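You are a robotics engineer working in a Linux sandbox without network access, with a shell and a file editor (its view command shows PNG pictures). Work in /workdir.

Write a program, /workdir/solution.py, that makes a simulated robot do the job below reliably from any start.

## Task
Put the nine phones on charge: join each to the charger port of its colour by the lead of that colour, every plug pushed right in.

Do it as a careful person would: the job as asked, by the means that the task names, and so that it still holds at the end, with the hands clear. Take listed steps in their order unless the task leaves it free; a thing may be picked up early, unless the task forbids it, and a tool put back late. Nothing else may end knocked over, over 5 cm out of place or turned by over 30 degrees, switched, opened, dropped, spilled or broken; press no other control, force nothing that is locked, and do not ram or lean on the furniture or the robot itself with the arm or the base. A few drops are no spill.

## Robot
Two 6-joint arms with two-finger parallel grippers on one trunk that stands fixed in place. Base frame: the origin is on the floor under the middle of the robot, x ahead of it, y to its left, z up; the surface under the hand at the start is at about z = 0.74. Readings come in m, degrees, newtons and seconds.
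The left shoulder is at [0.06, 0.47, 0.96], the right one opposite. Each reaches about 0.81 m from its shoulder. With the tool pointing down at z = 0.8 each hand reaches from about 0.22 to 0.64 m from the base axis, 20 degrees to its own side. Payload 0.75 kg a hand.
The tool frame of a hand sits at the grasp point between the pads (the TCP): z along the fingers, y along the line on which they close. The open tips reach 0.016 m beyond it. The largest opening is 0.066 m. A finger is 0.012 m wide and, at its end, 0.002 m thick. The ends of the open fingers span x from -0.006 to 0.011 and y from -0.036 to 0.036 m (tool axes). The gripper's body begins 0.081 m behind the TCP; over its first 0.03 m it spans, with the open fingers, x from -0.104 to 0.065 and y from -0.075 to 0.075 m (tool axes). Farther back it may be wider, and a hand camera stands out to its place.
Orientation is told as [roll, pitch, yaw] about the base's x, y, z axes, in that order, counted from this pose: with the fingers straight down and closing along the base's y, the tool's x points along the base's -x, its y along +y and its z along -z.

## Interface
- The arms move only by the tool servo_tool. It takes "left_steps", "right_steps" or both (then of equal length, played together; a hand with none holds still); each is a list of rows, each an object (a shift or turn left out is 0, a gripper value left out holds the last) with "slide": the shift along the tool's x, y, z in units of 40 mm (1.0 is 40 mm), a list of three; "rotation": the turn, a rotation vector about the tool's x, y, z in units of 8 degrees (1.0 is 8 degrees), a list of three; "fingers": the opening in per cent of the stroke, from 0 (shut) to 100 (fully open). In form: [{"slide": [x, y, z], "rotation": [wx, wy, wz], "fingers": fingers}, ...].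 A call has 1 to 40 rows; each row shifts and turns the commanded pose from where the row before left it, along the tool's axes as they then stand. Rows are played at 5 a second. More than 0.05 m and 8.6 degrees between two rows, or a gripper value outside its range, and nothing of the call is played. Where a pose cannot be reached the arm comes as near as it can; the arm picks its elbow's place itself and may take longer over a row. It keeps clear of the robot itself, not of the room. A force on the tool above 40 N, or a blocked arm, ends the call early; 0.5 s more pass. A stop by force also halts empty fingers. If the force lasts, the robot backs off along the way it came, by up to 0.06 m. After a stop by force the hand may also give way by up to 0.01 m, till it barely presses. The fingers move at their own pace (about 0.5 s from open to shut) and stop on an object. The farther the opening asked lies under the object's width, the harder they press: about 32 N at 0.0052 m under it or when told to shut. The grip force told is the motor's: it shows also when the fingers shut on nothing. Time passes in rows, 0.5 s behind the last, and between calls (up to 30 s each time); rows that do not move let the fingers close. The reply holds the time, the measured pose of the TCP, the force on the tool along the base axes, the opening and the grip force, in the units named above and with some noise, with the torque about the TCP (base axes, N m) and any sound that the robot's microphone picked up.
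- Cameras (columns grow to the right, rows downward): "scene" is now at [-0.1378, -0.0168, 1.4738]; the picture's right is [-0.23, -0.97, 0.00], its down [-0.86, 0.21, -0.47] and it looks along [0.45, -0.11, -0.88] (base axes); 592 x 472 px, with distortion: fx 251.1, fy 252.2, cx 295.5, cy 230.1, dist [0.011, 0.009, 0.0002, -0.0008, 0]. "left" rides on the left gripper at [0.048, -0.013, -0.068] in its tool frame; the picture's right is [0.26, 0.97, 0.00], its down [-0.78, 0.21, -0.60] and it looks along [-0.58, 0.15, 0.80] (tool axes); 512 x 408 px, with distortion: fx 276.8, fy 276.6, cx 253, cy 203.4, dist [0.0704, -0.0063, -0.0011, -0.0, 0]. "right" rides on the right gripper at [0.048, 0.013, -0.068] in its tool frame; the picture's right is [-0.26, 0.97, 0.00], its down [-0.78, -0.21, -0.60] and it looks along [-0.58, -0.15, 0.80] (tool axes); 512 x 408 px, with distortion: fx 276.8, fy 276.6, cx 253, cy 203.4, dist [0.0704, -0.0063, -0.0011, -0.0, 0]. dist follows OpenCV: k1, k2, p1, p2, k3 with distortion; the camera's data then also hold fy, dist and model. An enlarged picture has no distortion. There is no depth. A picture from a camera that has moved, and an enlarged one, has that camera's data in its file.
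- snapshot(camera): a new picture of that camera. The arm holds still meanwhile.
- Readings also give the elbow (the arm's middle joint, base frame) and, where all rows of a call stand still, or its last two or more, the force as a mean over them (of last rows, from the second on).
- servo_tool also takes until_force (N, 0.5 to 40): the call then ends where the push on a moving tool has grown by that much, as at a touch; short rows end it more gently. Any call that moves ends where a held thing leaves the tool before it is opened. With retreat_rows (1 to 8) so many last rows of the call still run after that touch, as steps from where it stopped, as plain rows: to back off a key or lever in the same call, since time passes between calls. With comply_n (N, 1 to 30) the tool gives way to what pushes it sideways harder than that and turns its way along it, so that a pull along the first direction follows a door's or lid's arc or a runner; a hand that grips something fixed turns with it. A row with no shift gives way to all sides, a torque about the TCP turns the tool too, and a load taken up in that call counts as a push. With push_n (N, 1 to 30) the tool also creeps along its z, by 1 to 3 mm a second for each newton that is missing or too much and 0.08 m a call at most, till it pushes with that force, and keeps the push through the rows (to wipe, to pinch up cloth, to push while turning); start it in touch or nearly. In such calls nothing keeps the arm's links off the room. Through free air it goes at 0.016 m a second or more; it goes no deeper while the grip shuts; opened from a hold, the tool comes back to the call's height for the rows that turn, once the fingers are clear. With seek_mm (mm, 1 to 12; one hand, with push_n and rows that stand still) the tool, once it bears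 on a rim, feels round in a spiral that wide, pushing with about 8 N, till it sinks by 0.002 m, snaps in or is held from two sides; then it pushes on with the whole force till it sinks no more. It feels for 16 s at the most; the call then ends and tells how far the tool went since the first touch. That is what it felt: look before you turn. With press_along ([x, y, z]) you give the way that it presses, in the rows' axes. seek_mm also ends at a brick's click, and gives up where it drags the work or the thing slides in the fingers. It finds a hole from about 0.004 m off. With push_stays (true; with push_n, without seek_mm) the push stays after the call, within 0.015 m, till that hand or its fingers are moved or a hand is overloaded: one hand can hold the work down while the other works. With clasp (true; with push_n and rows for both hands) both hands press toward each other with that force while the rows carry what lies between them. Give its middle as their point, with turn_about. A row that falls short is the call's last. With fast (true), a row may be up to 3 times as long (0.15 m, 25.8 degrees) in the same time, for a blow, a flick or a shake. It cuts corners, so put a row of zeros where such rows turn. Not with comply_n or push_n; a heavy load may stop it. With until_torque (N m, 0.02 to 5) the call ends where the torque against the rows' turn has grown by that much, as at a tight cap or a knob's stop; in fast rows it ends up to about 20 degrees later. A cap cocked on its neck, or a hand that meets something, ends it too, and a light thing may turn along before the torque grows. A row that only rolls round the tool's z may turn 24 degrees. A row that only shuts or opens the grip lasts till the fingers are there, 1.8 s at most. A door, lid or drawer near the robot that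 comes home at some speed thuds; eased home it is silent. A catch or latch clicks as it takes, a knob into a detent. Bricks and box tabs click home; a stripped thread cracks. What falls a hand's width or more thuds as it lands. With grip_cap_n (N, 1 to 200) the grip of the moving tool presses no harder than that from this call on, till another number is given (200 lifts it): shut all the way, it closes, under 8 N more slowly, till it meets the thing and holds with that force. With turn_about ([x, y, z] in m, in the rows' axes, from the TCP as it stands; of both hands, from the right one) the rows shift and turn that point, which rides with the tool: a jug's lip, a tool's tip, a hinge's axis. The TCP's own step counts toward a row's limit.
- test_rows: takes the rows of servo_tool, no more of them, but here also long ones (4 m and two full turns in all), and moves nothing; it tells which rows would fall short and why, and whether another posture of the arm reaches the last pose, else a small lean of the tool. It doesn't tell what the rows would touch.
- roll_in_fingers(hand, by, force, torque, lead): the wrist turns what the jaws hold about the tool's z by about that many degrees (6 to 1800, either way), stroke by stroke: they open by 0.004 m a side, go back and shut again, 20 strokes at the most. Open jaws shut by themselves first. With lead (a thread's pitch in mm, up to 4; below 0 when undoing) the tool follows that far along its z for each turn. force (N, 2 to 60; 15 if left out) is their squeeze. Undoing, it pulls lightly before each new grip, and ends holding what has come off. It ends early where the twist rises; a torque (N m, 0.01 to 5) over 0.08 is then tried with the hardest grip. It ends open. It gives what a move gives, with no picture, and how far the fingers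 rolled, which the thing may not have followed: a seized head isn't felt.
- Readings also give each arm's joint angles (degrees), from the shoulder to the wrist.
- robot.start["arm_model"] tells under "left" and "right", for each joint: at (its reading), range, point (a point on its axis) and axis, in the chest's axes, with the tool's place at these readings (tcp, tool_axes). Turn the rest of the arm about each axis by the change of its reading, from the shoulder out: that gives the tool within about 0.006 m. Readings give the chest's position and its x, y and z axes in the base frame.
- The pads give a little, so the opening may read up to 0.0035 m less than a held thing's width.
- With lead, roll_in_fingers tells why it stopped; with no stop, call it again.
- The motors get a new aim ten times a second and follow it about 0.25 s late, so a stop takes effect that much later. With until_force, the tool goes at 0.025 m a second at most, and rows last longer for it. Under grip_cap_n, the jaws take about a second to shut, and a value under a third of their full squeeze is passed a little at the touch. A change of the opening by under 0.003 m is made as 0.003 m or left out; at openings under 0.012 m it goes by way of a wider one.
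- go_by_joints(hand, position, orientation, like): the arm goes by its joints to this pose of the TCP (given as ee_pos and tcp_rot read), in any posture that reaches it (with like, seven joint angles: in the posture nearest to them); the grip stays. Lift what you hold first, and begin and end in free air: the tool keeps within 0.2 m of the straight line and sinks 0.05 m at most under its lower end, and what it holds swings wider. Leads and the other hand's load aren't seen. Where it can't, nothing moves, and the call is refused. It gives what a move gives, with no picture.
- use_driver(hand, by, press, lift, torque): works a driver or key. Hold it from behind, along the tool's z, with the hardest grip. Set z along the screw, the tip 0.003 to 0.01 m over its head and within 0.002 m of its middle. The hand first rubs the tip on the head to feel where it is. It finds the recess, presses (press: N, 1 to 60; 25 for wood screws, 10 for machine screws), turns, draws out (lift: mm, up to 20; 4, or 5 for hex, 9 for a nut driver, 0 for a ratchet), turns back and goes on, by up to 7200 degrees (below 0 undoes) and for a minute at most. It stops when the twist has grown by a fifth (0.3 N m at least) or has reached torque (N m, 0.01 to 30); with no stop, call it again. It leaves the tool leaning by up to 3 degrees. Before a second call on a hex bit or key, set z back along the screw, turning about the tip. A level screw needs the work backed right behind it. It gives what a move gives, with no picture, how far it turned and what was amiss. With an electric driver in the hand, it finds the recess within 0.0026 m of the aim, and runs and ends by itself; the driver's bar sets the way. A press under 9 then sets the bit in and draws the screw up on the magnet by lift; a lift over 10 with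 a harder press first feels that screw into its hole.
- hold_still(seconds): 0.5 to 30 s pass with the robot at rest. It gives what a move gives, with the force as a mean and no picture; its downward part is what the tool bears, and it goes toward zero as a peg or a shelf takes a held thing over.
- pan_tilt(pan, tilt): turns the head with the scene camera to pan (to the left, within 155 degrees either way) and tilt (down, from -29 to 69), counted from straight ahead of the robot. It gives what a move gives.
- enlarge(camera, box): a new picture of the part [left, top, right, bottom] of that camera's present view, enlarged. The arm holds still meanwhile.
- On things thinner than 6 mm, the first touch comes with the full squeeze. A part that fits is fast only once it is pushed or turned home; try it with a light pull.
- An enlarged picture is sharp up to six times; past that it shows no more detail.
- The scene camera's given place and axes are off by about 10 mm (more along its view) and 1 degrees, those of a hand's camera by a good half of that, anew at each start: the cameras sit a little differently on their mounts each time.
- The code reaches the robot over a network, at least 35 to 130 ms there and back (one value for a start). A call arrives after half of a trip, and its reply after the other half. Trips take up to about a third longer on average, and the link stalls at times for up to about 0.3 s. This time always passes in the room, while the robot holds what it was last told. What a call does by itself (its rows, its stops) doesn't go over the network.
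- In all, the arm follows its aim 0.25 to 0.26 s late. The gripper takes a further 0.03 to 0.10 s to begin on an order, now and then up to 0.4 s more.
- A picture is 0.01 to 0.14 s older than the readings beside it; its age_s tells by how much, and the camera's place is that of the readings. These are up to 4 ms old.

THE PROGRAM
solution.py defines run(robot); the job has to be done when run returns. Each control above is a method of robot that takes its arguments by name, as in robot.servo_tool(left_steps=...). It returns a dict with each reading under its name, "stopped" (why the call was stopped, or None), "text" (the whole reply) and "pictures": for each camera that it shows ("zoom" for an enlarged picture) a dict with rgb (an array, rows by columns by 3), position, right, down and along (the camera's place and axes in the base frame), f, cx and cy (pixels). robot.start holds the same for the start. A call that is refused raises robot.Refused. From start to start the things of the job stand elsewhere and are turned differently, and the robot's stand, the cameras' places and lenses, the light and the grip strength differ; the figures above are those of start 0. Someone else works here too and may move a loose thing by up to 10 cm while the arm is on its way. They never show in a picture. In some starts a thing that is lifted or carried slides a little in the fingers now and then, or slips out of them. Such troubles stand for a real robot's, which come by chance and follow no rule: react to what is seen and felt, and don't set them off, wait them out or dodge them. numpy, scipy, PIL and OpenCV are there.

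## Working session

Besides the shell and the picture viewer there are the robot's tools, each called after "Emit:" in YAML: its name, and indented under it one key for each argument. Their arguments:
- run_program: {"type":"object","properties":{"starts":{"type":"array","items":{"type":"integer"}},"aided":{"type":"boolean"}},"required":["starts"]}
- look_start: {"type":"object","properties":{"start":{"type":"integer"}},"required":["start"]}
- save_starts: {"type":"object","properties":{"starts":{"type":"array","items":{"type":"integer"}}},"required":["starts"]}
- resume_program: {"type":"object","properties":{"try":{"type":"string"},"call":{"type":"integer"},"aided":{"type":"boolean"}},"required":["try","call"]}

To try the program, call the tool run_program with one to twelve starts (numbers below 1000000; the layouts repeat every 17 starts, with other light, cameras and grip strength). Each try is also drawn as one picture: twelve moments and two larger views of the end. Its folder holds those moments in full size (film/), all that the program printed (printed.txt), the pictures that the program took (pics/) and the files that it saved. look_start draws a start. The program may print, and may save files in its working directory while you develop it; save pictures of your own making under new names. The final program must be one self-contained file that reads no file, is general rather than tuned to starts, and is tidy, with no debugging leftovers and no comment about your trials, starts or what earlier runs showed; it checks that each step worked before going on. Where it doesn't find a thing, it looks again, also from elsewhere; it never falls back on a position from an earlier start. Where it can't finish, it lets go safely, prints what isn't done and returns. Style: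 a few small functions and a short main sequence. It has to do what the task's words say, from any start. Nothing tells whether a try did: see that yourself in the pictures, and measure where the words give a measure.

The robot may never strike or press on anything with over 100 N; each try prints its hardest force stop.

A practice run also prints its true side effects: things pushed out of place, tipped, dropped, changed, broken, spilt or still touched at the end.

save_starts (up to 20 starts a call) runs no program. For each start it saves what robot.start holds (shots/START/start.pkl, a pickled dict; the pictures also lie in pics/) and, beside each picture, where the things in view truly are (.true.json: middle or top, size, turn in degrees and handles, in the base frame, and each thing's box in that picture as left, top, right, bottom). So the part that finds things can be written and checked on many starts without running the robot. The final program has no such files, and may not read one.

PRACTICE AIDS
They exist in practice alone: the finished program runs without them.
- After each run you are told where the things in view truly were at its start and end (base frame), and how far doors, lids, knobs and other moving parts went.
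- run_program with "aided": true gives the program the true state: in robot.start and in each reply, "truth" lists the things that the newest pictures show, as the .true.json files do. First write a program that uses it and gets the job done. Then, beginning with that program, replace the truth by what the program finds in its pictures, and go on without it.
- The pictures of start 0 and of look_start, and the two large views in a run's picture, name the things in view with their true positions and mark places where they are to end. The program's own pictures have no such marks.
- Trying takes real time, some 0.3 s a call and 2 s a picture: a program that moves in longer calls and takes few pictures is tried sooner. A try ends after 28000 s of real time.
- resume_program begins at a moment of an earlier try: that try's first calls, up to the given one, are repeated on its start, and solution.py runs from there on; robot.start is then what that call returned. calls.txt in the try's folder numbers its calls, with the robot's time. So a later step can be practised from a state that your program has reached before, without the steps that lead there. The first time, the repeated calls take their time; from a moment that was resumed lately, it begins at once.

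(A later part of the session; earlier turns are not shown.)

```bash
cd /workdir; cat src/g_scene.py src/h_job.py
```

```text
# ---------------------------------------------------------------- the view from the head

TILES = (0.41, 0, -0.41)   # the middles of the pictures that cover the table


class Scene:
    """The table as the head's camera shows it, in the station's frame."""

    def __init__(self, robot):
        self.robot = robot

    def find_station(self):
        for pan, tilt in ((0, 50), (0, 58), (12, 50), (-12, 50)):
            self.robot.pan_tilt(pan=pan, tilt=tilt)
            shot = self.robot.snapshot(camera="scene")["pictures"]["scene"]
            self.camera, self.pose = Camera(self.robot, "scene", shot), camera_pose(shot)
            self.station = frame((0.48, 0, TABLE + PORT_HEIGHT))
            self.camera.balance(self.tile(0), grid(np.arange(0.3, 0.42, 0.005), np.arange(-0.2, 0.2, 0.005), TABLE))
            share, self.station = find_station([self.tile(y) for y in TILES], (0.3, -0.5), (0.7, 0.5))
            if share > 0.4:
                return
        raise Trouble("the charger is not in view")

    def tile(self, y):
        return self.camera.enlarge(self.pose, apply(self.station, box_around([0.02, y, -PORT_HEIGHT], [0.3, 0.21, 0])))

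    def survey(self, seated, middles=TILES):
        pictures = [self.tile(y) for y in middles]
        for picture in pictures:
            picture.place(inv(self.station) @ picture.pose)
        self.view = TopView(pictures, (-0.28, -0.62), (0.32, 0.62), 0.004 - PORT_HEIGHT)
        self.open = ~self.view.shadow(station_bodies(np.eye(4)) + [apply(port_place(*plug), plug[1].body) for plug in seated])
        self.leads = np.full(self.open.shape, -1)
        for colour in range(9):
            mask = (self.view.labels == colour) & self.open & (self.view.points[..., 0] > -0.22)
            mask = cv2.morphologyEx(mask.astype(np.uint8), cv2.MORPH_OPEN, np.ones((2, 2), np.uint8))
            _, parts, stats, _ = cv2.connectedComponentsWithStats(mask)
            self.leads[(parts > 0) & (stats[parts, 4] > 80)] = colour
        note('survey', rgb=cv2.imencode('.jpg', np.clip(self.view.rgb[::-1, ::-1, ::-1] * 110, 0, 255).astype('u1'))[1]) #DBG

    def plugs(self, colour, kinds):
        """Where the loose plugs of that colour lie, as {kind: pose}."""
        return best_plugs(find_plugs(self.view, colour, self.open), kinds)

    def cable(self, colour):
        return cable_places(self.view, self.leads == colour)

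    def shows_right_of(self, colour, y):
        """Whether a plug of that colour lies on the table to the right of this line."""
        return any(score > 0.35 and pose[1, 3] < y for score, pose in (blob[SMALL] for blob in find_plugs(self.view, colour, self.open)))

    def patch(self, low, high):
        """The colours of the leads' pixels in a rectangle."""
        (top, left), (bottom, right) = self.view.index([[*low, 0], [*high, 0]]).clip(0).astype(int)
        patch = self.leads[top:bottom, left:right]
        return patch[patch >= 0]

    def lying_in(self, strip):
        """The colours of the leads that reach into a strip before the charger, given by its right and left edge."""
        counts = np.bincount(self.patch((-0.22, strip[0]), (0, strip[1])), minlength=9)
        return [colour for colour in range(9) if counts[colour] > 60]

    def crowding(self, colour, x, y):
        """How much other leads are in the way if this one's large plug is laid here: most of all those that are needed before it."""
        plug, lead, around = (self.patch((x - back, y - right), (x + ahead, y + left)) for back, ahead, right, left in
                              ((0.035, 0.012, 0.022, 0.022), (0.145, 0.012, 0.08, 0.015), (0.16, 0.025, 0.095, 0.03)))
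        return min(((plug != colour).sum() + (lead < colour).sum()) / 20, 20) + min((around != colour).sum() / 120, 8)

    def hemmed(self, colour, kind, plug):
        """How much other leads lie where the fingers would come down beside this plug or cable."""
        sides = grid(kind.toe + np.arange(-13, 4) * MM, np.outer((1, -1), kind.width / 2 + np.arange(7) * MM).ravel(), 0)
        index = self.view.index(apply(plug, sides)).round().astype(int).clip(0, np.array(self.leads.shape) - 1)
        found = self.leads[index[..., 0], index[..., 1]]
        return min(((found >= 0) & (found != colour)).sum() / 3, 8)


# ---------------------------------------------------------------- the job

# The work goes from left to right, each lead's large plug first: its small one then lies flat, on the free side.
FRONT = 0.27   # half the width of the strip before the charger, which the joined leads need
# Where a lead's large plug may be laid down: before the charger, or on either side of the station.
SPOTS = [(x * MM, y * MM) for x in range(-90, 241, 30) for y in range(-480, 541, 15) if x < -40 or not -285 < y < 330]


def before_port(colour, kind, aside=0.03):
    """Where a plug waits on the table for its port."""
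    return lying(kind, -0.04, port_place(colour, kind)[1, 3] - aside - SPAN * (kind is SMALL))


def upside_down(plugs):
    """Whether a lead lies with its small plug to the left of its large one."""
    return len(plugs) == 2 and difference(plugs[LARGE], plugs[SMALL])[1] > 0.015 and plugs[LARGE][:3, 0] @ plugs[SMALL][:3, 0] > 0.3


class Job:
    def __init__(self, robot):
        self.left, self.right = self.hands = [Hand(robot, side) for side in ("left", "right")]
        self.seats, self.known, self.snags, self.pops, self.patience = {}, {}, Counter(), 0, 40
        self.scene = Scene(robot)

    @property
    def middle(self):
        """The strip before the charger that both hands reach."""
        return -0.11 - self.right.station[1, 3], 0.05 - self.right.station[1, 3]

    def find_station(self):
        for hand in self.hands:
            hand.park()
            hand.anchor(hand.goal)
        self.scene.find_station()

    def calibrate(self, hand):
        self.clear_hands()
        hand.find_fingers(self.scene.station)
        hand.calibrate(self.scene.station)

    def clear_hands(self, working=None):
        for hand in self.hands:
            if hand is not working:
                hand.park()

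    def survey(self):
        self.clear_hands()
        self.scene.survey(self.seats)

    def loose(self, colour):
        return [kind for kind in (LARGE, SMALL) if (colour, kind) not in self.seats]

    def note_seat(self, colour, kind, seat):
        """Note that a plug is in, or with None that it is not."""
        self.seats = {plug: seat for plug, seat in {**self.seats, (colour, kind): seat}.items() if seat}
        boxes = [port_place(*plug)[:3, 3] + np.array([[-32, -8, -21], [0, 8, 4]]) * MM for plug in self.seats]
        self.left.obstacles = self.right.obstacles = np.array([*STATION, *boxes])

    def search(self, colour):
        """Look for a lead's plugs with the hands' cameras, over the whole table."""
        for hand in self.hands:
            self.clear_hands(hand)
            for x, y in ((-0.08, 0.08), (-0.08, 0.3), (0.12, 0.34), (0.28, 0.34)):
                middle = apply(hand.station, (x, y * hand.sign, 0.004 - PORT_HEIGHT))
                pose = hand.eased(hand_pose(middle + (-0.08, 0, 0.2), 10))
                if hand.strain(pose) < np.inf:
                    hand.travel(pose)
                    plugs = best_plugs(hand.blobs(colour, middle, 0.15), self.loose(colour))
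                    if plugs:
                        return {kind: inv(hand.station) @ pose for kind, pose in plugs.items()}
        raise Trouble("the %s lead is not in view" % NAMES[colour])

    def locate(self, colour):
        """Where the loose plugs of a lead lie; a lead that is all loose may show no more than its cable."""
        self.survey()
        plugs = self.scene.plugs(colour, self.loose(colour))
        if not plugs and (len(self.loose(colour)) == 1 or next(self.scene.cable(colour), None) is None):
            plugs = self.search(colour)
        say('locate', NAMES[colour], {k.name: (p[:2, 3] * 1e3, round(np.degrees(heading_of(p)))) for k, p in plugs.items()}) #DBG
        return plugs

    def table_grips(self, kind, place):
        return {**self.left.table_grips(kind, place), **self.right.table_grips(kind, place)}

    def port_grips(self, colour, kind):
        return {**self.left.port_grips(colour, kind), **self.right.port_grips(colour, kind)}

    def spot_grips(self, kind, place):
        """The grips with which a thing can be laid down here with ease."""
        key = kind, place.round(3).tobytes()
            self.known[key] = {(hand, lean): cost for (hand, lean), cost in self.table_grips(kind, place).items()
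                               if hand.strain(hand.station @ place @ grip_pose(kind, lean)) < 1}

    def handles(self, colour, kind, place):
        """What each grip on a plug costs; it counts against the grip if cables lie close or it has failed before."""
        extra = self.scene.hemmed(colour, kind, place) + 2 * self.snags[colour, kind]
        return {grip: cost + extra + self.snags[colour, kind, grip] for grip, cost in self.table_grips(kind, place).items()}

    def pick(self, colour, kind, place, wanted):
        hand, lean = grip = cheapest(common(self.handles(colour, kind, place), wanted))
        self.clear_hands(hand)
        self.snags.update([(colour, kind), (colour, kind, grip)])
        if kind is CABLE:
            hand.pick_cable(colour, place, lean)
        else:
            hand.pick(colour, kind, place, lean, wanted)
        self.snags[colour, kind] = 0
        self.snags[colour, kind, grip] -= 1
        return hand

    def takers(self, colour):
        """The hands that can bring a lead to its port; the right one can always pass it on."""
        costs = self.port_grips(colour, LARGE)
        return {hand for (hand, _), cost in costs.items() if cost < max(2, min(costs.values()) + 0.1)} | {self.right}

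    def way_on(self, x, y, wanted, takers, strip):
        """What it costs to go on from a lead whose large plug lies here, if that strip before the charger is needed first."""
        grips = self.spot_grips(LARGE, lying(LARGE, x, y))
        if not any(hand in takers for hand, _ in grips):
            return 60
        if strip is None:
            return min(common(grips, wanted).values(), default=12)
        return min(common(grips, wanted).values(), default=4) + 6 * (abs(y) < FRONT) + 25 * (strip[0] - 0.025 < y < FRONT + 0.03)

    def holds_on(self, colour, plugs):
        """The ways to take a lead up: the cost, the kind and place of the hold, and where that is to lie from the large plug's spot.

        The cable serves where the large plug is hard to get at, and to turn over a lead that lies upside down."""
        holds = [(0, LARGE, plugs[LARGE], frame())] if LARGE in plugs and not upside_down(plugs) else []
        for rank, place in enumerate(self.scene.cable(colour)):
            holds += [(3 + rank / 3, CABLE, place @ frame(turn=turn * Z), frame(BEND, (turn + (upside_down(plugs) - 0.5) * np.pi) * Z))
                      for turn in (0, np.pi)]
        return holds

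    def plan_relay(self, colour, plugs, strip):
        """The kind and place of the hold by which to take a lead, and where to lay that."""
        wanted = self.port_grips(colour, LARGE)
        takers = self.takers(colour) if strip else {hand for hand, _ in wanted}
        taken = min([port_place(*plug)[1, 3] - 0.07 for plug in self.seats], default=1)
        spots = sorted((self.scene.crowding(colour, x, y) + abs(x + 0.06) * 2 + abs(y) * 2, x, y)
                       for x, y in SPOTS if not taken < y < FRONT + 0.03)
        holds = [(extra, self.handles(colour, kind, place), kind, place, offset) for extra, kind, place, offset in self.holds_on(colour, plugs)]
        for _, handles, kind, place, offset in sorted(holds, key=lambda hold: hold[0] + min(hold[1].values(), default=np.inf)):
            best = np.inf, None
            for least, x, y in spots if handles else ():
                goal = lying(kind, x, y) @ offset
                ways = common(handles, self.spot_grips(kind, goal)) if least < best[0] else {}
                if ways:
                    cost = least + min(ways.values()) + self.way_on(x, y, wanted, takers, strip)
                    best = min(best, (cost, goal), key=lambda option: option[0])
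            if best[1] is not None:
                say('relay', NAMES[colour], strip and np.round(strip, 2), round(best[0], 1), kind.name, 'FLIP' * bool(upside_down(plugs)), place[:2, 3] * 1e3, round(np.degrees(heading_of(place))), '->', best[1][:2, 3] * 1e3, round(np.degrees(heading_of(best[1])))) #DBG
                return kind, place, best[1]
        raise Trouble("no hand can take the %s lead" % NAMES[colour])

    def relay(self, colour, plugs, strip=None):
        """Lay a lead somewhere better: outside that strip, or else within reach of a hand that can plug it in."""
        kind, place, goal = self.plan_relay(colour, plugs, strip)
        hand = self.pick(colour, kind, place, self.spot_grips(kind, goal))
        hand.carry(goal)
        hand.check_grip(colour)
        hand.set_down(goal)

    def in_reach(self, colour, plugs):
        takers = self.takers(colour)
        return any(hand in takers for kind, plug in plugs.items() for hand, _ in self.table_grips(kind, plug))

    def park_lead(self, colour, strip):
        """Lay a lead outside a strip before the charger, where it needs no handing over from left to right any more."""
        for _ in range(4):
            plugs = self.locate(colour)
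            if self.in_reach(colour, plugs) and colour not in self.scene.lying_in(strip):
                return
            self.relay(colour, plugs, strip)

    def clear(self, strip, but):
        """Park the loose leads that reach into a strip before the charger."""
        self.survey()
        for colour in self.scene.lying_in(strip):
            if colour != but and len(self.loose(colour)) == 2 and self.snags[colour, "parking"] < 3:
                self.snags[colour, "parking"] += 1
                self.park_lead(colour, strip)
                self.snags[colour, "parking"] = 0

    def sort_leads(self):
        """While the middle is free, pass to the right hand the leads whose ports only it can reach."""
        self.survey()
        for colour in range(9):
            if not self.in_reach(colour, self.scene.plugs(colour, self.loose(colour))):
                self.clear(self.middle, colour)
                self.park_lead(colour, self.middle)

    def lay_before_port(self, hand, colour):
        """Let the held lead down before its ports, till its small plug is seen to lie on the free side."""
        place = before_port(colour, LARGE, hand.aside(colour) * MM)
        for margin in (0.03, 0.05, 0.08):
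            hand.carry(place, margin)
            hand.check_grip(colour)
            self.scene.survey(self.seats, [place[1, 3]])
            if self.scene.shows_right_of(colour, place[1, 3] - 0.04):
                return hand
            say('CROSSED') #DBG
        self.snags.update([(colour, "crossed")] + 4 * [(colour, LARGE, (hand, hand.lean))])
        if self.snags[colour, "crossed"] < 3:
            raise Trouble("the %s lead lies crossed" % NAMES[colour])
        return hand

    def fetch_lead(self, colour):
        """Take a loose lead by its large plug and bring it before its ports."""
        y, wanted = port_place(colour, LARGE)[1, 3], self.port_grips(colour, LARGE)
        self.clear((min(y - 0.145, self.middle[0]), y + 0.02), colour)
        for bearable in (6, 6, 7, 10, 20):
            plugs = self.locate(colour)
            handles = self.handles(colour, LARGE, plugs[LARGE]) if LARGE in plugs and not upside_down(plugs) else {}
            if min(common(handles, wanted).values(), default=np.inf) < bearable:
                return self.lay_before_port(self.pick(colour, LARGE, plugs[LARGE], wanted), colour)
            self.relay(colour, plugs)
        raise Trouble("the %s lead cannot be brought to its port" % NAMES[colour])

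    def fetch_end(self, colour, kind):
        """Take the loose plug of a lead whose other end is in, and raise it to its port's height."""
        home, wanted = before_port(colour, kind), self.port_grips(colour, kind)
        self.snags[colour, "end"] += 1
        place = self.locate(colour)[kind]
        if not common(self.table_grips(kind, place), wanted):
            hand = self.pick(colour, kind, place, self.table_grips(kind, home))
            hand.move(hand.eased(shifted(hand.pose, 0.03 * Z)), shifted(hand.station @ home @ inv(hand.held), 0.03 * Z), step=0.02)
            hand.set_down(home)
            place = home
        hand = self.pick(colour, kind, place, wanted)
        hand.home, self.snags[colour, "end"] = home, 0
        hand.move(hand.eased(shifted(hand.pose, (-0.005, 0, port_place(colour, kind)[2, 3] + PORT_HEIGHT))), step=0.02)
        return hand

    def unplug(self, colour, kind, plug):
        """Take a plug out of its port again."""
        hand, lean, seat = self.seats[colour, kind]
        self.clear_hands(hand)
        hand.hover(kind, plug, lean)
        hand.home = before_port(colour, kind)
        hand.grasp(colour, kind, plug, lean)
        hand.pull_out(seat)
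        self.note_seat(colour, kind, None)
        return hand

    def verify(self, colour, kind):
        """Look whether a plug is in its seat; one that is half out is pushed in anew."""
        hand, _, seat = self.seats[colour, kind]
        plug = hand.find_seated(colour, kind, seat)
        if plug is None:
            say('GONE', plug_name(colour, kind)) #DBG
            self.note_seat(colour, kind, None)
        elif difference(seat, plug)[0] < -3.5 * MM:
            say('AJAR', plug_name(colour, kind)) #DBG
            self.note_seat(colour, kind, self.unplug(colour, kind, plug).insert(colour))

    def verify_all(self):
        """If a plug was heard to come out, look at all that were in."""
        pops = self.left.pops + self.right.pops
        for (colour, kind), (hand, lean, seat) in self.seats.items() if pops > self.pops else ():
            self.clear_hands(hand)
            hand.hover(kind, seat, lean)
            self.verify(colour, kind)
        self.pops = pops

    def push_in(self, hand, colour):
        kind = hand.kind
        self.note_seat(colour, kind, hand.insert(colour))
        self.verify(colour, kind)

    def lay_anew(self, colour):
        """Take out the large plug of a lead whose small one cannot be taken up, and begin with that lead again."""
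        seat, self.snags[colour, "end"] = self.seats[colour, LARGE].pose, 0
        hand = self.unplug(colour, LARGE, seat)
        hand.move(hand.eased(hand.pose_for(seat, (-25, -70, 0))), step=0.02)
        self.push_in(self.lay_before_port(hand, colour), colour)

    def join(self, colour):
        say('=== JOIN', NAMES[colour], self.left.reply['time'], self.right.reply['time']) #DBG
        if self.loose(colour) == [SMALL] and self.snags[colour, "end"] >= 3:
            self.lay_anew(colour)
        for kind in self.loose(colour):
            self.push_in(self.fetch_lead(colour) if len(self.loose(colour)) == 2 else self.fetch_end(colour, kind), colour)

    def attempt(self, step, *arguments):
        """Do a step; after trouble, clear the hands away and begin it again. Tells whether it was done."""
        for _ in range(min(5, self.patience)):
            try:
                step(*arguments)
                return True
            except Trouble as trouble:
                say('TROUBLE', trouble) #DBG
                self.patience -= 1
                self.withdraw()
        return False

    def withdraw(self):
        for hand in self.hands * 2:
            with suppress(Trouble):
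                hand.withdraw()


def run(robot):
    job = Job(robot)
    if job.attempt(job.find_station) and all(job.attempt(job.calibrate, hand) for hand in job.hands):
        job.attempt(job.sort_leads)
        for colour in list(range(9)) * 3:
            if job.loose(colour):
                job.attempt(job.join, colour)
                job.attempt(job.verify_all)
    job.withdraw()
    for colour in range(9):
        for kind in job.loose(colour):
            print("Not done: %s is not in its port." % plug_name(colour, kind))
```

```bash
cd /workdir; cat src/d_vision.py src/e_hand.py src/dbg.py
```

```text
# ---------------------------------------------------------------- pictures

class Picture:
    def __init__(self, shot, pose, grey):
        self.rgb = shot["rgb"].astype(np.float32) / np.float32(grey)
        self.place(pose)
        self.focal, self.centre = shot["f"], np.array([shot["cx"], shot["cy"]])
        self.size = np.array(self.rgb.shape[1::-1])
        self.call = shot.get('call') #DBG

    def place(self, pose):
        self.pose, self.eye, self.into_camera = pose, pose[:3, 3], inv(pose)

    def project(self, points):
        local = apply(self.into_camera, points)
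        return local[..., :2] / np.maximum(local[..., 2:], 1e-3) * self.focal + self.centre

    def border(self, pixels):
        """How far inside the picture the pixels lie."""
        return np.minimum(pixels, self.size - 1 - pixels).min(-1)

    def pixels_per_mm(self, point):
        return self.focal * MM / norm(point - self.eye)


def camera_pose(shot):
    return frame_from_axes(shot["position"], [shot["right"], shot["down"], shot["along"]])


class Camera:
    def __init__(self, robot, name, shot):
        self.robot, self.name = robot, name
        self.raw = Picture(shot, np.eye(4), 1)
        self.grey = np.full(3, 100.0)

    def enlarge(self, pose, points):
        """An enlarged picture that takes in these points, the camera being at about this pose."""
        pixels = self.raw.project(apply(inv(pose), points))
        size = self.raw.size
        low, high = np.clip(pixels.min(0), 0, size), np.clip(pixels.max(0), 0, size)
        half = size / 2 * np.clip(((high - low) / size).max(), 1 / 6, 1)
        middle = np.clip((low + high) / 2, half, size - half)
        box = np.r_[middle - half, middle + half].round().astype(int).tolist()
        shot = self.robot.enlarge(camera=self.name, box=box)["pictures"]["zoom"]
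        return Picture(shot, camera_pose(shot), self.grey)

    def balance(self, picture, points):
        """Take the colour of the mat at these points for grey."""
        pixels = picture.project(points)
        u, v = pixels[picture.border(pixels) > 0].astype(int).T
        self.grey = self.grey * np.median(picture.rgb[v, u], axis=0)


def resample(image, pixels):
    pixels = pixels.astype(np.float32)
    return cv2.remap(image, pixels[..., 0], pixels[..., 1], cv2.INTER_LINEAR, borderMode=cv2.BORDER_REPLICATE)


def tinted(rgb, colour):
    """How much of that colour each pixel has: 1 for the plain colour, 0 for grey or, with white, for black."""
    if colour == WHITE:
        return rgb.min(2) / np.float32(TINTS[WHITE].min())
    hue = TINTS[colour] - TINTS[colour].mean()
    other = np.cross(hue, np.ones(3) / np.sqrt(3))
    return (rgb @ np.float32(hue) - np.abs(rgb @ np.float32(other))) / np.float32(hue @ hue)


def name_colours(rgb):
    """For each pixel the index of its tint, or -1; glare may have added white to a lead's colour."""
    light = norm(rgb, axis=2) / np.sqrt(3) + 1e-6
    labels, best = np.full(light.shape, -1), np.full(light.shape, np.cos(rad(10)))
    for colour, tint in enumerate(TINTS):
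        for glare in (0, 0.35, 0.8) if colour != WOOD else (0,):
            shade = tint + glare
            likeness = rgb @ np.float32(shade / norm(shade)) / (light * np.sqrt(3))
            better = (likeness > best) & (light > (0.4 * norm(shade) if glare else 0.2))
            labels[better], best[better] = colour, likeness[better]
    around = cv2.medianBlur(np.clip(light * 80, 0, 255).astype(np.uint8), 51) / 80
    labels[(labels == WHITE) & (light < np.maximum(1.45 * around, 0.85))] = -1
    return labels


class TopView:
    """Pictures laid on a level plane at one pixel a millimetre, each pixel named by its colour."""

    def __init__(self, pictures, low, high, z):
        self.points = grid(np.arange(low[0], high[0], MM), np.arange(low[1], high[1], MM), z)
        self.eye = pictures[0].eye
        self.rgb = np.zeros(self.points.shape, np.float32)
        depth = np.zeros(self.points.shape[:2])
        for picture in pictures:
            pixels = picture.project(self.points)
            smooth = cv2.GaussianBlur(picture.rgb, (0, 0), 0.4 * max(1, picture.pixels_per_mm(self.points.mean((0, 1)))))
            better = picture.border(pixels) > depth
            self.rgb[better], depth[better] = resample(smooth, pixels)[better], picture.border(pixels)[better]
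        self.seen = depth > 0
        self.labels = name_colours(self.rgb)

    def index(self, points):
        return (np.asarray(points) - self.points[0, 0])[..., :2] / MM

    def shadow(self, bodies):
        """What these convex bodies hide."""
        mask = np.zeros(self.labels.shape, np.uint8)
        for body in bodies:
            rays = body - self.eye
            flat = self.eye + rays * (self.points[0, 0, 2] - self.eye[2]) / np.minimum(rays[:, 2:], -MM)
            cv2.fillConvexPoly(mask, cv2.convexHull(self.index(flat)[:, ::-1].round().astype(np.int32)), 1)
        return mask > 0


# ---------------------------------------------------------------- fitting outlines

def hull_samples(picture, pose, corners, spacing):
    """Points along the outline of a convex body, with their outward normals in the picture."""
    pixels = picture.project(apply(pose, corners))
    ring = cv2.convexHull(pixels.astype(np.float32), returnPoints=False)[:, 0]
    return line_samples(picture, pose, corners[np.r_[ring, ring[0]]], pixels.mean(0), spacing)


def line_samples(picture, pose, corners, inside, spacing):
    pixels = picture.project(apply(pose, corners))
    edges = np.diff(pixels, axis=0)
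    lengths = norm(edges, axis=1) + 1e-9
    normals = edges[:, ::-1] * [1, -1] / lengths[:, None]
    normals *= np.sign(((pixels[:-1] - inside) * normals).sum(1))[:, None]
    ends = np.cumsum(lengths)
    stations = np.arange(spacing / 2, ends[-1], spacing)
    edge = np.searchsorted(ends, stations)
    back = ((ends[edge] - stations) / lengths[edge])[:, None]
    return corners[edge] * back + corners[edge + 1] * (1 - back), normals[edge]


def uncovered(picture, points, covers, clearance):
    """Which points are in the picture and not behind one of the convex covers."""
    pixels = picture.project(points)
    free = picture.border(pixels) > 3
    for cover in covers:
        hull = cv2.convexHull(picture.project(cover).astype(np.float32))
        free &= np.array([cv2.pointPolygonTest(hull, (u, v), True) < -clearance for u, v in pixels.tolist()], bool)
    return free


def find_edges(image, pixels, normals, reach):
    """Along each normal, where a grey image falls most steeply or a coloured one changes most, and by how much."""
    steps = np.linspace(-reach, reach, 21)
    lines = pixels[:, None] + steps[:, None] * normals[:, None]
    sideways = normals[:, None, ::-1] * [1.5, -1.5]
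    smooth = cv2.GaussianBlur(image, (0, 0), max(0.8, reach / 10))
    slope = np.gradient(sum(resample(smooth, lines + k * sideways) for k in (-1, 0, 1)), axis=1)
    fall = norm(slope, axis=2) if image.ndim == 3 else np.maximum(-slope, 0)
    peak = (fall * np.exp(-(steps / reach) ** 2)).argmax(1)
    top = fall[np.arange(len(fall)), peak]
    weight = np.maximum(fall - top[:, None] / 2, 1e-9) * (np.abs(np.arange(21) - peak[:, None]) <= 4)
    return weight @ steps / weight.sum(1), top


def fit_outline(picture, image, outline, pose, expected, spread, reaches):
    """Move a pose till its outline lies on the image's edges; returns it with the share of the outline that does.

    `spread` tells how far, along its own axes, the pose may lie from the expected one; `reaches` are in mm."""
    share = 0.0
    for reach in reaches:
        points, normals = outline(pose)
        if len(points) < 8:
            return pose, 0.0
        scale = picture.pixels_per_mm(apply(pose, points.mean(0)))
        reach = max(reach * scale, 3)
        pixels = picture.project(apply(pose, points))
        offsets, strength = find_edges(image, pixels, normals, reach)
        trust = np.minimum(1, strength / (np.percentile(strength, 70) / 2 + 1e-9)) ** 2
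        jacobian = np.array([((picture.project(apply(pose @ frame(e[:3], e[3:]), points)) - pixels) * normals).sum(1)
                             for e in 1e-5 * np.eye(6)]).T / 1e-5
        drift, step, noise = difference(expected, pose), np.zeros(6), max(0.7, reach / 8)
        for tolerance in (6, 3, 1.5, 1, 1):
            weight = trust / (1 + ((jacobian @ step - offsets) / (tolerance * noise)) ** 2) ** 2 / (3 * noise) ** 2
            step = np.linalg.solve(jacobian.T @ (jacobian * weight[:, None]) + np.diag(1 / spread ** 2),
                                   jacobian.T @ (weight * offsets) - drift / spread ** 2)
        pose = pose @ frame(step[:3], step[3:])
        share = np.mean((np.abs(jacobian @ step - offsets) < max(0.7, 0.07 * scale)) & (trust > 0.1))
    note('fit', pic=picture.call, px=picture.project(apply(pose, points)), found=pixels + offsets[:, None] * normals, share=share) #DBG
    return pose, share


def spread_of(millimetres, degrees):
    return np.r_[np.broadcast_to(millimetres, 3) * MM, rad(np.broadcast_to(degrees, 3))]


# ---------------------------------------------------------------- fingers

def finger_corners(width, side):
    return (FINGER + width / 2 * Y) * [1, side, 1]


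def finger_cover(tool, width, side):
    """A convex body that hides what a finger hides."""
    upper = np.array([[-25, 5, -40], [-15, 35, -40], [13, 26, -30], [22, 8, -30]]) * MM
    return apply(tool, np.r_[finger_corners(width, side), (upper + width / 2 * Y) * [1, side, 1]])


def finger_outline(picture, tool):
    parts = []
    for side in (1, -1):
        corners = finger_corners(picture.width, side)
        parts.append(line_samples(picture, tool, corners, picture.project(apply(tool, corners)).mean(0), 5))
    points, normals = map(np.vstack, zip(*parts))
    keep = uncovered(picture, apply(tool, points), [], 0)
    return points[keep], normals[keep]


def fit_fingers(pictures):
    """The tool's pose as pictures of two openings, placed in its frame, show it, and the share of the outline seen."""
    eye, axes = pictures[0].eye, pictures[0].pose[:3, :3]
    across = np.arange(-14, 14, 0.5) * MM
    shifts = grid(across, across, 0).reshape(-1, 3) @ axes.T + np.arange(-30, 31, 2)[:, None, None] * MM * eye / norm(eye)
    images, score = [-np.log(picture.rgb.max(2) + 0.2) for picture in pictures], 0
    for picture, image in zip(pictures, images):
        scale, (points, normals) = picture.pixels_per_mm(0), finger_outline(picture, frame())
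        slope = np.dstack(np.gradient(cv2.GaussianBlur(image, (0, 0), 0.35 * scale))[::-1]) * scale
        falls = [-(resample(slope, picture.project(points + layer[:, None])) * normals).sum(2) for layer in shifts]
        score = score + np.clip(np.array(falls) / 0.25, -0.5, 1).mean(2)
    tool = frame(shifts[np.unravel_index(score.argmax(), score.shape)])
    fits = [fit_outline(picture, image, partial(finger_outline, picture), tool, tool, spread_of(10, 0.4), (1, 0.7, 0.5))
            for picture, image in zip(pictures, images)]
    say('   fingers', round(score.max() / len(fits), 2), tool[:3, 3] * 1e3, [(round(s, 2), p[:3, 3] * 1e3) for p, s in fits]) #DBG
    return between(fits[0][0], fits[-1][0], 0.3), score.max() / len(pictures)


# ---------------------------------------------------------------- plugs

def plug_template(kind, heading, sight):
    """What a plug that lies this way covers in a top view."""
    mask = np.zeros((64, 64), np.uint8)
    cable = kind.sleeve * [1, 0.7, 0.7] - 5 * MM * X
    for part in (kind.body, kind.sleeve, cable):
        points = apply(frame(turn=heading * Z), part - kind.middle)
        flat = points[:, :2] - points[:, 2:] * sight[:2] / sight[2]
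        hull = cv2.convexHull(np.round((flat[:, ::-1] / MM + 32) * 8).astype(np.int32))
        cv2.fillConvexPoly(mask, hull, 1, cv2.LINE_8, 3)
    return cv2.erode(mask, np.ones((2, 2), np.uint8)).astype(np.float32)


def station_bodies(station):
    return [apply(station, box_around((low + high) / 2, (high - low) / 2)) for low, high in STATION]


def thick_parts(mask):
    return cv2.morphologyEx(mask.astype(np.uint8), cv2.MORPH_OPEN, cv2.getStructuringElement(cv2.MORPH_ELLIPSE, (7, 7)))


def find_plugs(view, colour, allowed):
    """Each blob of that colour, as {kind: (score, pose)}."""
    mask = (view.labels == colour) & allowed
    _, _, stats, centres = cv2.connectedComponentsWithStats(thick_parts(mask))
    padded, blobs = np.pad(mask, 40).astype(np.float32), []
    for area, (column, row) in zip(stats[1:, 4], centres[1:].round().astype(int)):
        if not 60 < area < 1100:
            continue
        patch, sight, blob = padded[row:row + 80, column:column + 80], view.points[row, column] - view.eye, {}
        for kind in (LARGE, SMALL):
            blob[kind] = 0, None
            for heading in rad(np.arange(-180, 180, 6)):
                template = plug_template(kind, heading, sight)
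                hits = cv2.matchTemplate(patch, template, cv2.TM_CCORR)
                near = cv2.matchTemplate(patch, cv2.dilate(template, np.ones((7, 7), np.uint8)), cv2.TM_CCORR)
                _, score, _, (dc, dr) = cv2.minMaxLoc(hits / (template.sum() + near - hits))
                if score > blob[kind][0]:
                    middle = view.points[row, column] + np.array([dr - 8, dc - 8, 0]) * MM
                    blob[kind] = score, frame(middle, heading * Z) @ frame(-kind.middle)
        blobs.append(blob)
    return blobs


def best_plugs(blobs, kinds):
    """The blobs that best pass for plugs of these kinds, as {kind: pose}."""
    options = [{kind: blob[kind] for kind, blob in ((LARGE, a), (SMALL, b)) if blob and kind in kinds and blob[kind][0] > 0.55}
               for a in blobs + [None] for b in blobs + [None] if a is None or a is not b]
    best = max(options, key=lambda option: sum(score for score, _ in option.values()))
    return {kind: frame((0, 0, kind.height / 2 - 0.004)) @ pose for kind, (_, pose) in best.items()}


def cable_places(view, mask):
    """Places on a lead's cable, its middle first; x runs along the cable, and its ends lie toward y."""
    points, plugs = view.points[mask], view.points[thick_parts(mask) > 0]
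    off_middle = [abs(norm(plugs - point, axis=1).min(initial=1) - 0.125) for point in points]
    for point in points[np.argsort(off_middle)[::30]]:
        near = points[norm(points - point, axis=1) < 9 * MM]
        _, (length, width, *_), (along, *_) = np.linalg.svd(np.vstack([near - near.mean(0), (0, 0, 0)]))
        if len(near) > 30 and width < 0.35 * length:
            along = along * np.sign(np.cross(along, points.mean(0) - point)[2])
            yield frame(near.mean(0) + (CABLE.height / 2 - 0.004) * Z, np.arctan2(along[1], along[0]) * Z)


def fit_plug(picture, colour, kind, pose, expected, spread, held=False):
    """Fit a plug's body and sleeve; a held plug hides the far finger.

    Left out are the flanks, which mirror what lies beside them, and the edges that the fingers' pads dent."""
    covers = picture.fingers[:1] if held else picture.fingers

    def outline(pose):
        scale = picture.pixels_per_mm(pose[:3, 3])
        parts = []
        for part, other in ((kind.body, kind.sleeve), (kind.sleeve, kind.body)):
            points, normals = hull_samples(picture, pose, part, 0.6 * scale)
            x, y, z = points.T
            flank = (z < kind.height / 2 - 2 * MM) & (x > 0.4 * MM - kind.length)
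            dented = held & (np.abs(x + 10 * MM) < 7 * MM)
            keep = (x > -kind.length - 7.5 * MM) & ~((np.abs(y) > kind.width / 2 - 1.9 * MM) & (flank | dented))
            keep &= uncovered(picture, apply(pose, points), covers + [apply(pose, other)], 0.4 * scale)
            parts.append((points[keep], normals[keep]))
        return tuple(map(np.vstack, zip(*parts)))

    image = np.log(picture.rgb + 0.3) if colour == WHITE else tinted(picture.rgb, colour)
    return fit_outline(picture, image, outline, pose, expected, spread, (3, 2, 1.2, 0.7, 0.4, 0.3))


# ---------------------------------------------------------------- ports

def find_station(pictures, low, high):
    """The station's pose, from the lower edges of the nine coloured plates, and how much of them shows."""
    view = TopView(pictures, low, high, TABLE + PORT_HEIGHT - PLATE)
    edge = np.r_[np.full((8, 30), -1 / 240), np.full((14, 30), 1 / 420)]
    plates = [cv2.filter2D((view.labels == colour).astype(np.float32), -1, edge, anchor=(15, 8)) for colour in range(9)]
    best = 0, frame()
    for heading in rad(np.arange(-25, 26)):
        steps = np.outer(4 - np.arange(9), [-np.sin(heading), np.cos(heading)]) * PITCH / MM
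        score = sum(np.roll(plate, -step.round().astype(int), (0, 1)) for plate, step in zip(plates, steps)) / 9
        if score.max() > best[0]:
            best = score.max(), frame(view.points[np.unravel_index(score.argmax(), score.shape)] + PLATE * Z, heading * Z)
    return best


def find_port(picture, colour, kind, port, reach, covers, least=0.45):
    """The dark hole with a bright rim in that colour which lies within reach in the port's plane, or None."""
    cell, margin = 0.25 * MM, 32
    steps = np.arange(-margin - int(reach / cell), margin + int(reach / cell) + 1) * cell
    points = apply(port, steps[None, :, None] * Y + steps[:, None, None] * Z)
    pixels, hidden = picture.project(points), np.zeros(picture.rgb.shape[:2], np.uint8)
    for cover in covers:
        cv2.fillConvexPoly(hidden, cv2.convexHull(picture.project(cover).round().astype(np.int32)), 1)
    patch, shown = resample(picture.rgb, pixels), (picture.border(pixels) > 0) & (resample(hidden, pixels) == 0)
    light = cv2.GaussianBlur(np.log(patch.min(2) + 0.15), (0, 0), 1)
    score, (across, up) = 0, (kind.port / cell).round().astype(int)
    for axis, half, window in ((0, up, (2 * across - 1, 1)), (1, across, (1, 2 * up - 1))):
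        rise = cv2.blur(np.clip((np.roll(light, -1, axis) - np.roll(light, 1, axis)) / 0.4, -1, 1) * shown, window)
        score += (np.roll(rise, -half, axis) - np.roll(rise, half, axis)) / 4
    score = (score * (cv2.blur(tinted(patch, colour), (61, 41)) > 0.06))[margin:-margin, margin:-margin]
    best = points[margin:, margin:][np.unravel_index(score.argmax(), score.shape)]
    find_port.score = score.max() #DBG
    return shifted(port, best - port[:3, 3]) if score.max() > least else None


def fit_port(picture, kind, pose, expected, spread, covers):
    """Fit the inner edge of a port's rim."""
    def outline(pose):
        scale = picture.pixels_per_mm(pose[:3, 3])
        points, normals = hull_samples(picture, pose, np.array(rounded(0, *2 * kind.port, 0)), max(3, 0.5 * scale))
        keep = uncovered(picture, apply(pose, points), covers, 0.7 * scale)
        return points[keep], normals[keep]

    return fit_outline(picture, -picture.rgb.min(2), outline, pose, expected, spread, (1, 0.7, 0.5, 0.4))

# ---------------------------------------------------------------- an arm with its camera

# Views of the ports: how far to the hand's side, heading, lean, how far back and how high.
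VIEWS = [(0.06, 0, 30, 0.1, 0.08), (0.14, 0, 35, 0.07, 0.05), (0.13, 25, 25, 0.09, 0.08), (0.06, -30, 30, 0.08, 0.07),
         (0.12, 0, 12, 0.07, 0.12)]
SUNK = 1.6 * MM   # how far behind the rim that the camera sees a plug meets its port


class SeeingArm(Arm):
    """An arm that looks through its hand's camera and learns where the station is."""

    def __init__(self, robot, side):
        super().__init__(robot, side)
        shot = robot.start["pictures"][side]
        self.camera = Camera(robot, side, shot)
        self.seat = self.mount = inv(self.pose) @ camera_pose(shot)
        self.station = None

    def look(self, points):
        picture = self.camera.enlarge(self.pose @ self.seat, points)
        self.refine(picture.pose @ inv(self.mount))
        picture.place(self.pose @ self.seat)
        picture.width = self.width
        picture.fingers = [finger_cover(self.pose, self.width, side) for side in (-self.sign, self.sign)]
        note('cam', pose=picture.pose, grey=self.camera.grey, tool=self.pose, fingers=picture.fingers, width=self.width, q=self.q, side=self.side) #DBG
        return picture

    def find_fingers(self, station):
        """Learn the camera's grey from the mat and its true seat from the fingertips."""
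        mat = apply(station, grid(np.arange(-0.1, 0.2, 0.01), self.sign * np.arange(0.26, 0.42, 0.01), -PORT_HEIGHT))
        self.camera.balance(self.look(mat.reshape(-1, 3)), mat)
        for openings in ((0.042, 0.028), (0.05, 0.035), (0.034, 0.02)):
            pictures = []
            for opening in openings:
                self.fingers(opening)
                pictures.append(self.look(apply(self.pose, box_around(6 * MM * Z, [0.014, opening / 2 + 0.014, 0.014]))))
                pictures[-1].place(self.seat)
            seen, share = fit_fingers(pictures)
            if share > 0.8:
                self.seat = inv(seen) @ self.seat
                return
            self.move(self.eased(shifted(self.pose, (-0.02, -0.06 * self.sign, -0.03))))
        raise Trouble("the %s hand does not see its fingers" % self.side)

    def sight_ports(self, station, y):
        """Each port that shows around this y: its place in the station, and where the camera sees it."""
        middle = apply(station, (0.02, np.clip(y - station[1, 3], -0.125, 0.125), 0.03))
        picture, found = self.look(box_around(middle, [0.02, 0.07, 0.045])), []
        for colour, kind in PLUGS:
            port = station @ port_place(colour, kind)
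            hole = find_port(picture, colour, kind, port, 0.02, []) if picture.border(picture.project(port[:3, 3])) > 0 else None
            for far in (0, 0.08, -0.08, 0.16, -0.16) if hole is not None else ():
                begin = shifted(hole, far * (hole[:3, 3] - picture.eye))
                seen, share = fit_port(picture, kind, begin, begin, spread_of(10, 4), picture.fingers)
                if share > 0.7:
                    found.append((port_place(colour, kind)[:3, 3], apply(picture.into_camera, seen[:3, 3])))
                    break
        return np.array(found).reshape(-1, 2, 3)

    def adjust(self, sightings, expected):
        """Choose the joints' offsets and the station's pose that explain the sightings; returns the misses in mm."""
        spread = np.r_[rad([0.7, 0.7, 0.7, 3.5, 2, 3]), 0.03, 0.03, rad(1.2)]

        def misses(values):
            self.chain.offsets, (x, y, turn) = (values * spread)[:6], (values * spread)[6:]
            self.station = expected @ frame((x, y, 0), turn * Z)
            points = [(apply(inv(self.chain.forward(q)[0] @ self.seat) @ self.station, found[:, 0]), found[:, 1])
                      for q, found in sightings]
            return np.vstack([point * seen[:, 2:] / point[:, 2:] - seen for point, seen in points])[:, :2].ravel() / MM

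        values = np.zeros(9)
        for tolerance in (10, 3, 0.6):
            def costs(values):
                miss = misses(values) / tolerance
                return np.r_[miss / (1 + miss ** 2) ** 0.4, values]
            values = least_squares(costs, values, max_nfev=15).x
        return norm(misses(values).reshape(-1, 2), axis=1)

    def calibrate(self, guess):
        """Look at the ports from several sides, to learn where they are and how the joints differ from their readings."""
        sightings, good, self.station = [], 0, guess
        for aside, heading, lean, back, height in VIEWS * 2:
            y = self.sign * max(self.sign * guess[1, 3] + aside, aside - 0.04)
            goal = frame((self.station[0, 3], y, TABLE + 0.05), self.sign * rad(heading) * Z) @ hand_pose((-back, 0, height), lean)
            if self.chain.margin(self.chain.solve(goal)) < 2:
                continue
            self.move(goal, opening=STROKE)
            found = self.sight_ports(self.station, y) if sightings else []
            if len(found) < 4:
                whole = self.look(box_around(guess[:3, 3], 0.25))
                found = self.sight_ports(find_station([whole], guess[:2, 3] - (0.08, 0.3), guess[:2, 3] + (0.08, 0.3))[1], y)
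            if len(found) >= 3:
                sightings.append((self.q, found))
                misses = self.adjust(sightings, guess)
                good = np.sum(misses < 1)
                say(self.side, 'view', heading, len(found), good, np.median(misses), np.degrees(self.chain.offsets), self.station[:3, 3] * 1e3, np.degrees(heading_of(self.station))) #DBG
            if len(sightings) >= 4 and good >= 16:
                break
        if good < 6:
            raise Trouble("the %s hand does not see the ports" % self.side)
        self.station = self.station @ frame(SUNK * X)

import pickle, time as _time, traceback
np.set_printoptions(precision=2, suppress=True, linewidth=200)
LOG = []
U = np.array([1e3, 1e3, 1e3, 57.3, 57.3, 57.3])
_txt = open('log.txt', 'w')
CALLS = [0]
LIMIT = dict(troubles=10, time=1900)
class Abort(BaseException): pass
def say(*a):
    if a and a[0] == 'TROUBLE':
        LIMIT['troubles'] -= 1
        if LIMIT['troubles'] < 0: print(CALLS[0], *a, file=_txt, flush=True); raise Abort()
    print(CALLS[0], *a, file=_txt, flush=True)
def note(tag, **kw):
    LOG.append(dict(tag=tag, call=CALLS[0], **kw))
def _brief(t):
    return ' | '.join(l for l in t.split('\n') if not l.startswith(('stops so far', 'left_', 'right_', 'chest', 'head', 'time', 'left joint', 'right joint')))
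class Spy:
    def __init__(s, robot):
        s._r = robot; s.start = robot.start; s.Refused = robot.Refused
    def __getattr__(s, name):
        def call(**kw):
            r = getattr(s._r, name)(**kw); CALLS[0] += 1
            if 'pictures' in r and name in ('enlarge', 'snapshot'):
                for k, p in r['pictures'].items():
                    p['call'] = CALLS[0]
                    note('pic', cam=kw['camera'], pic={**p, 'rgb': cv2.imencode('.jpg', p['rgb'][:, :, ::-1], [1, 95, cv2.IMWRITE_JPEG_SAMPLING_FACTOR, cv2.IMWRITE_JPEG_SAMPLING_FACTOR_444])[1]})
            else:
                if r.get('time', 0) > LIMIT['time']: raise Abort()
                note('reply', name=name, r={k: v for k, v in r.items() if k not in ('pictures', 'text', 'truth')})
                if _brief(r['text']).strip(): say('  TEXT', r.get('time'), _brief(r['text']))
            return r
        return call
def _wrap(main):
    def run(robot):
        t0 = _time.time(); c0 = _time.process_time()
        try: main(Spy(robot))
        except Abort: say('ABORTED'); print('aborted')
        except Exception:
            say(traceback.format_exc()); print(traceback.format_exc()[-600:])
        finally:
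            say('real', round(_time.time() - t0), 'cpu', round(_time.process_time() - c0))
            pickle.dump(dict(log=LOG, start={k: v for k, v in robot.start.items() if k != 'pictures'}), open('log.pkl', 'wb'))
    return run
```

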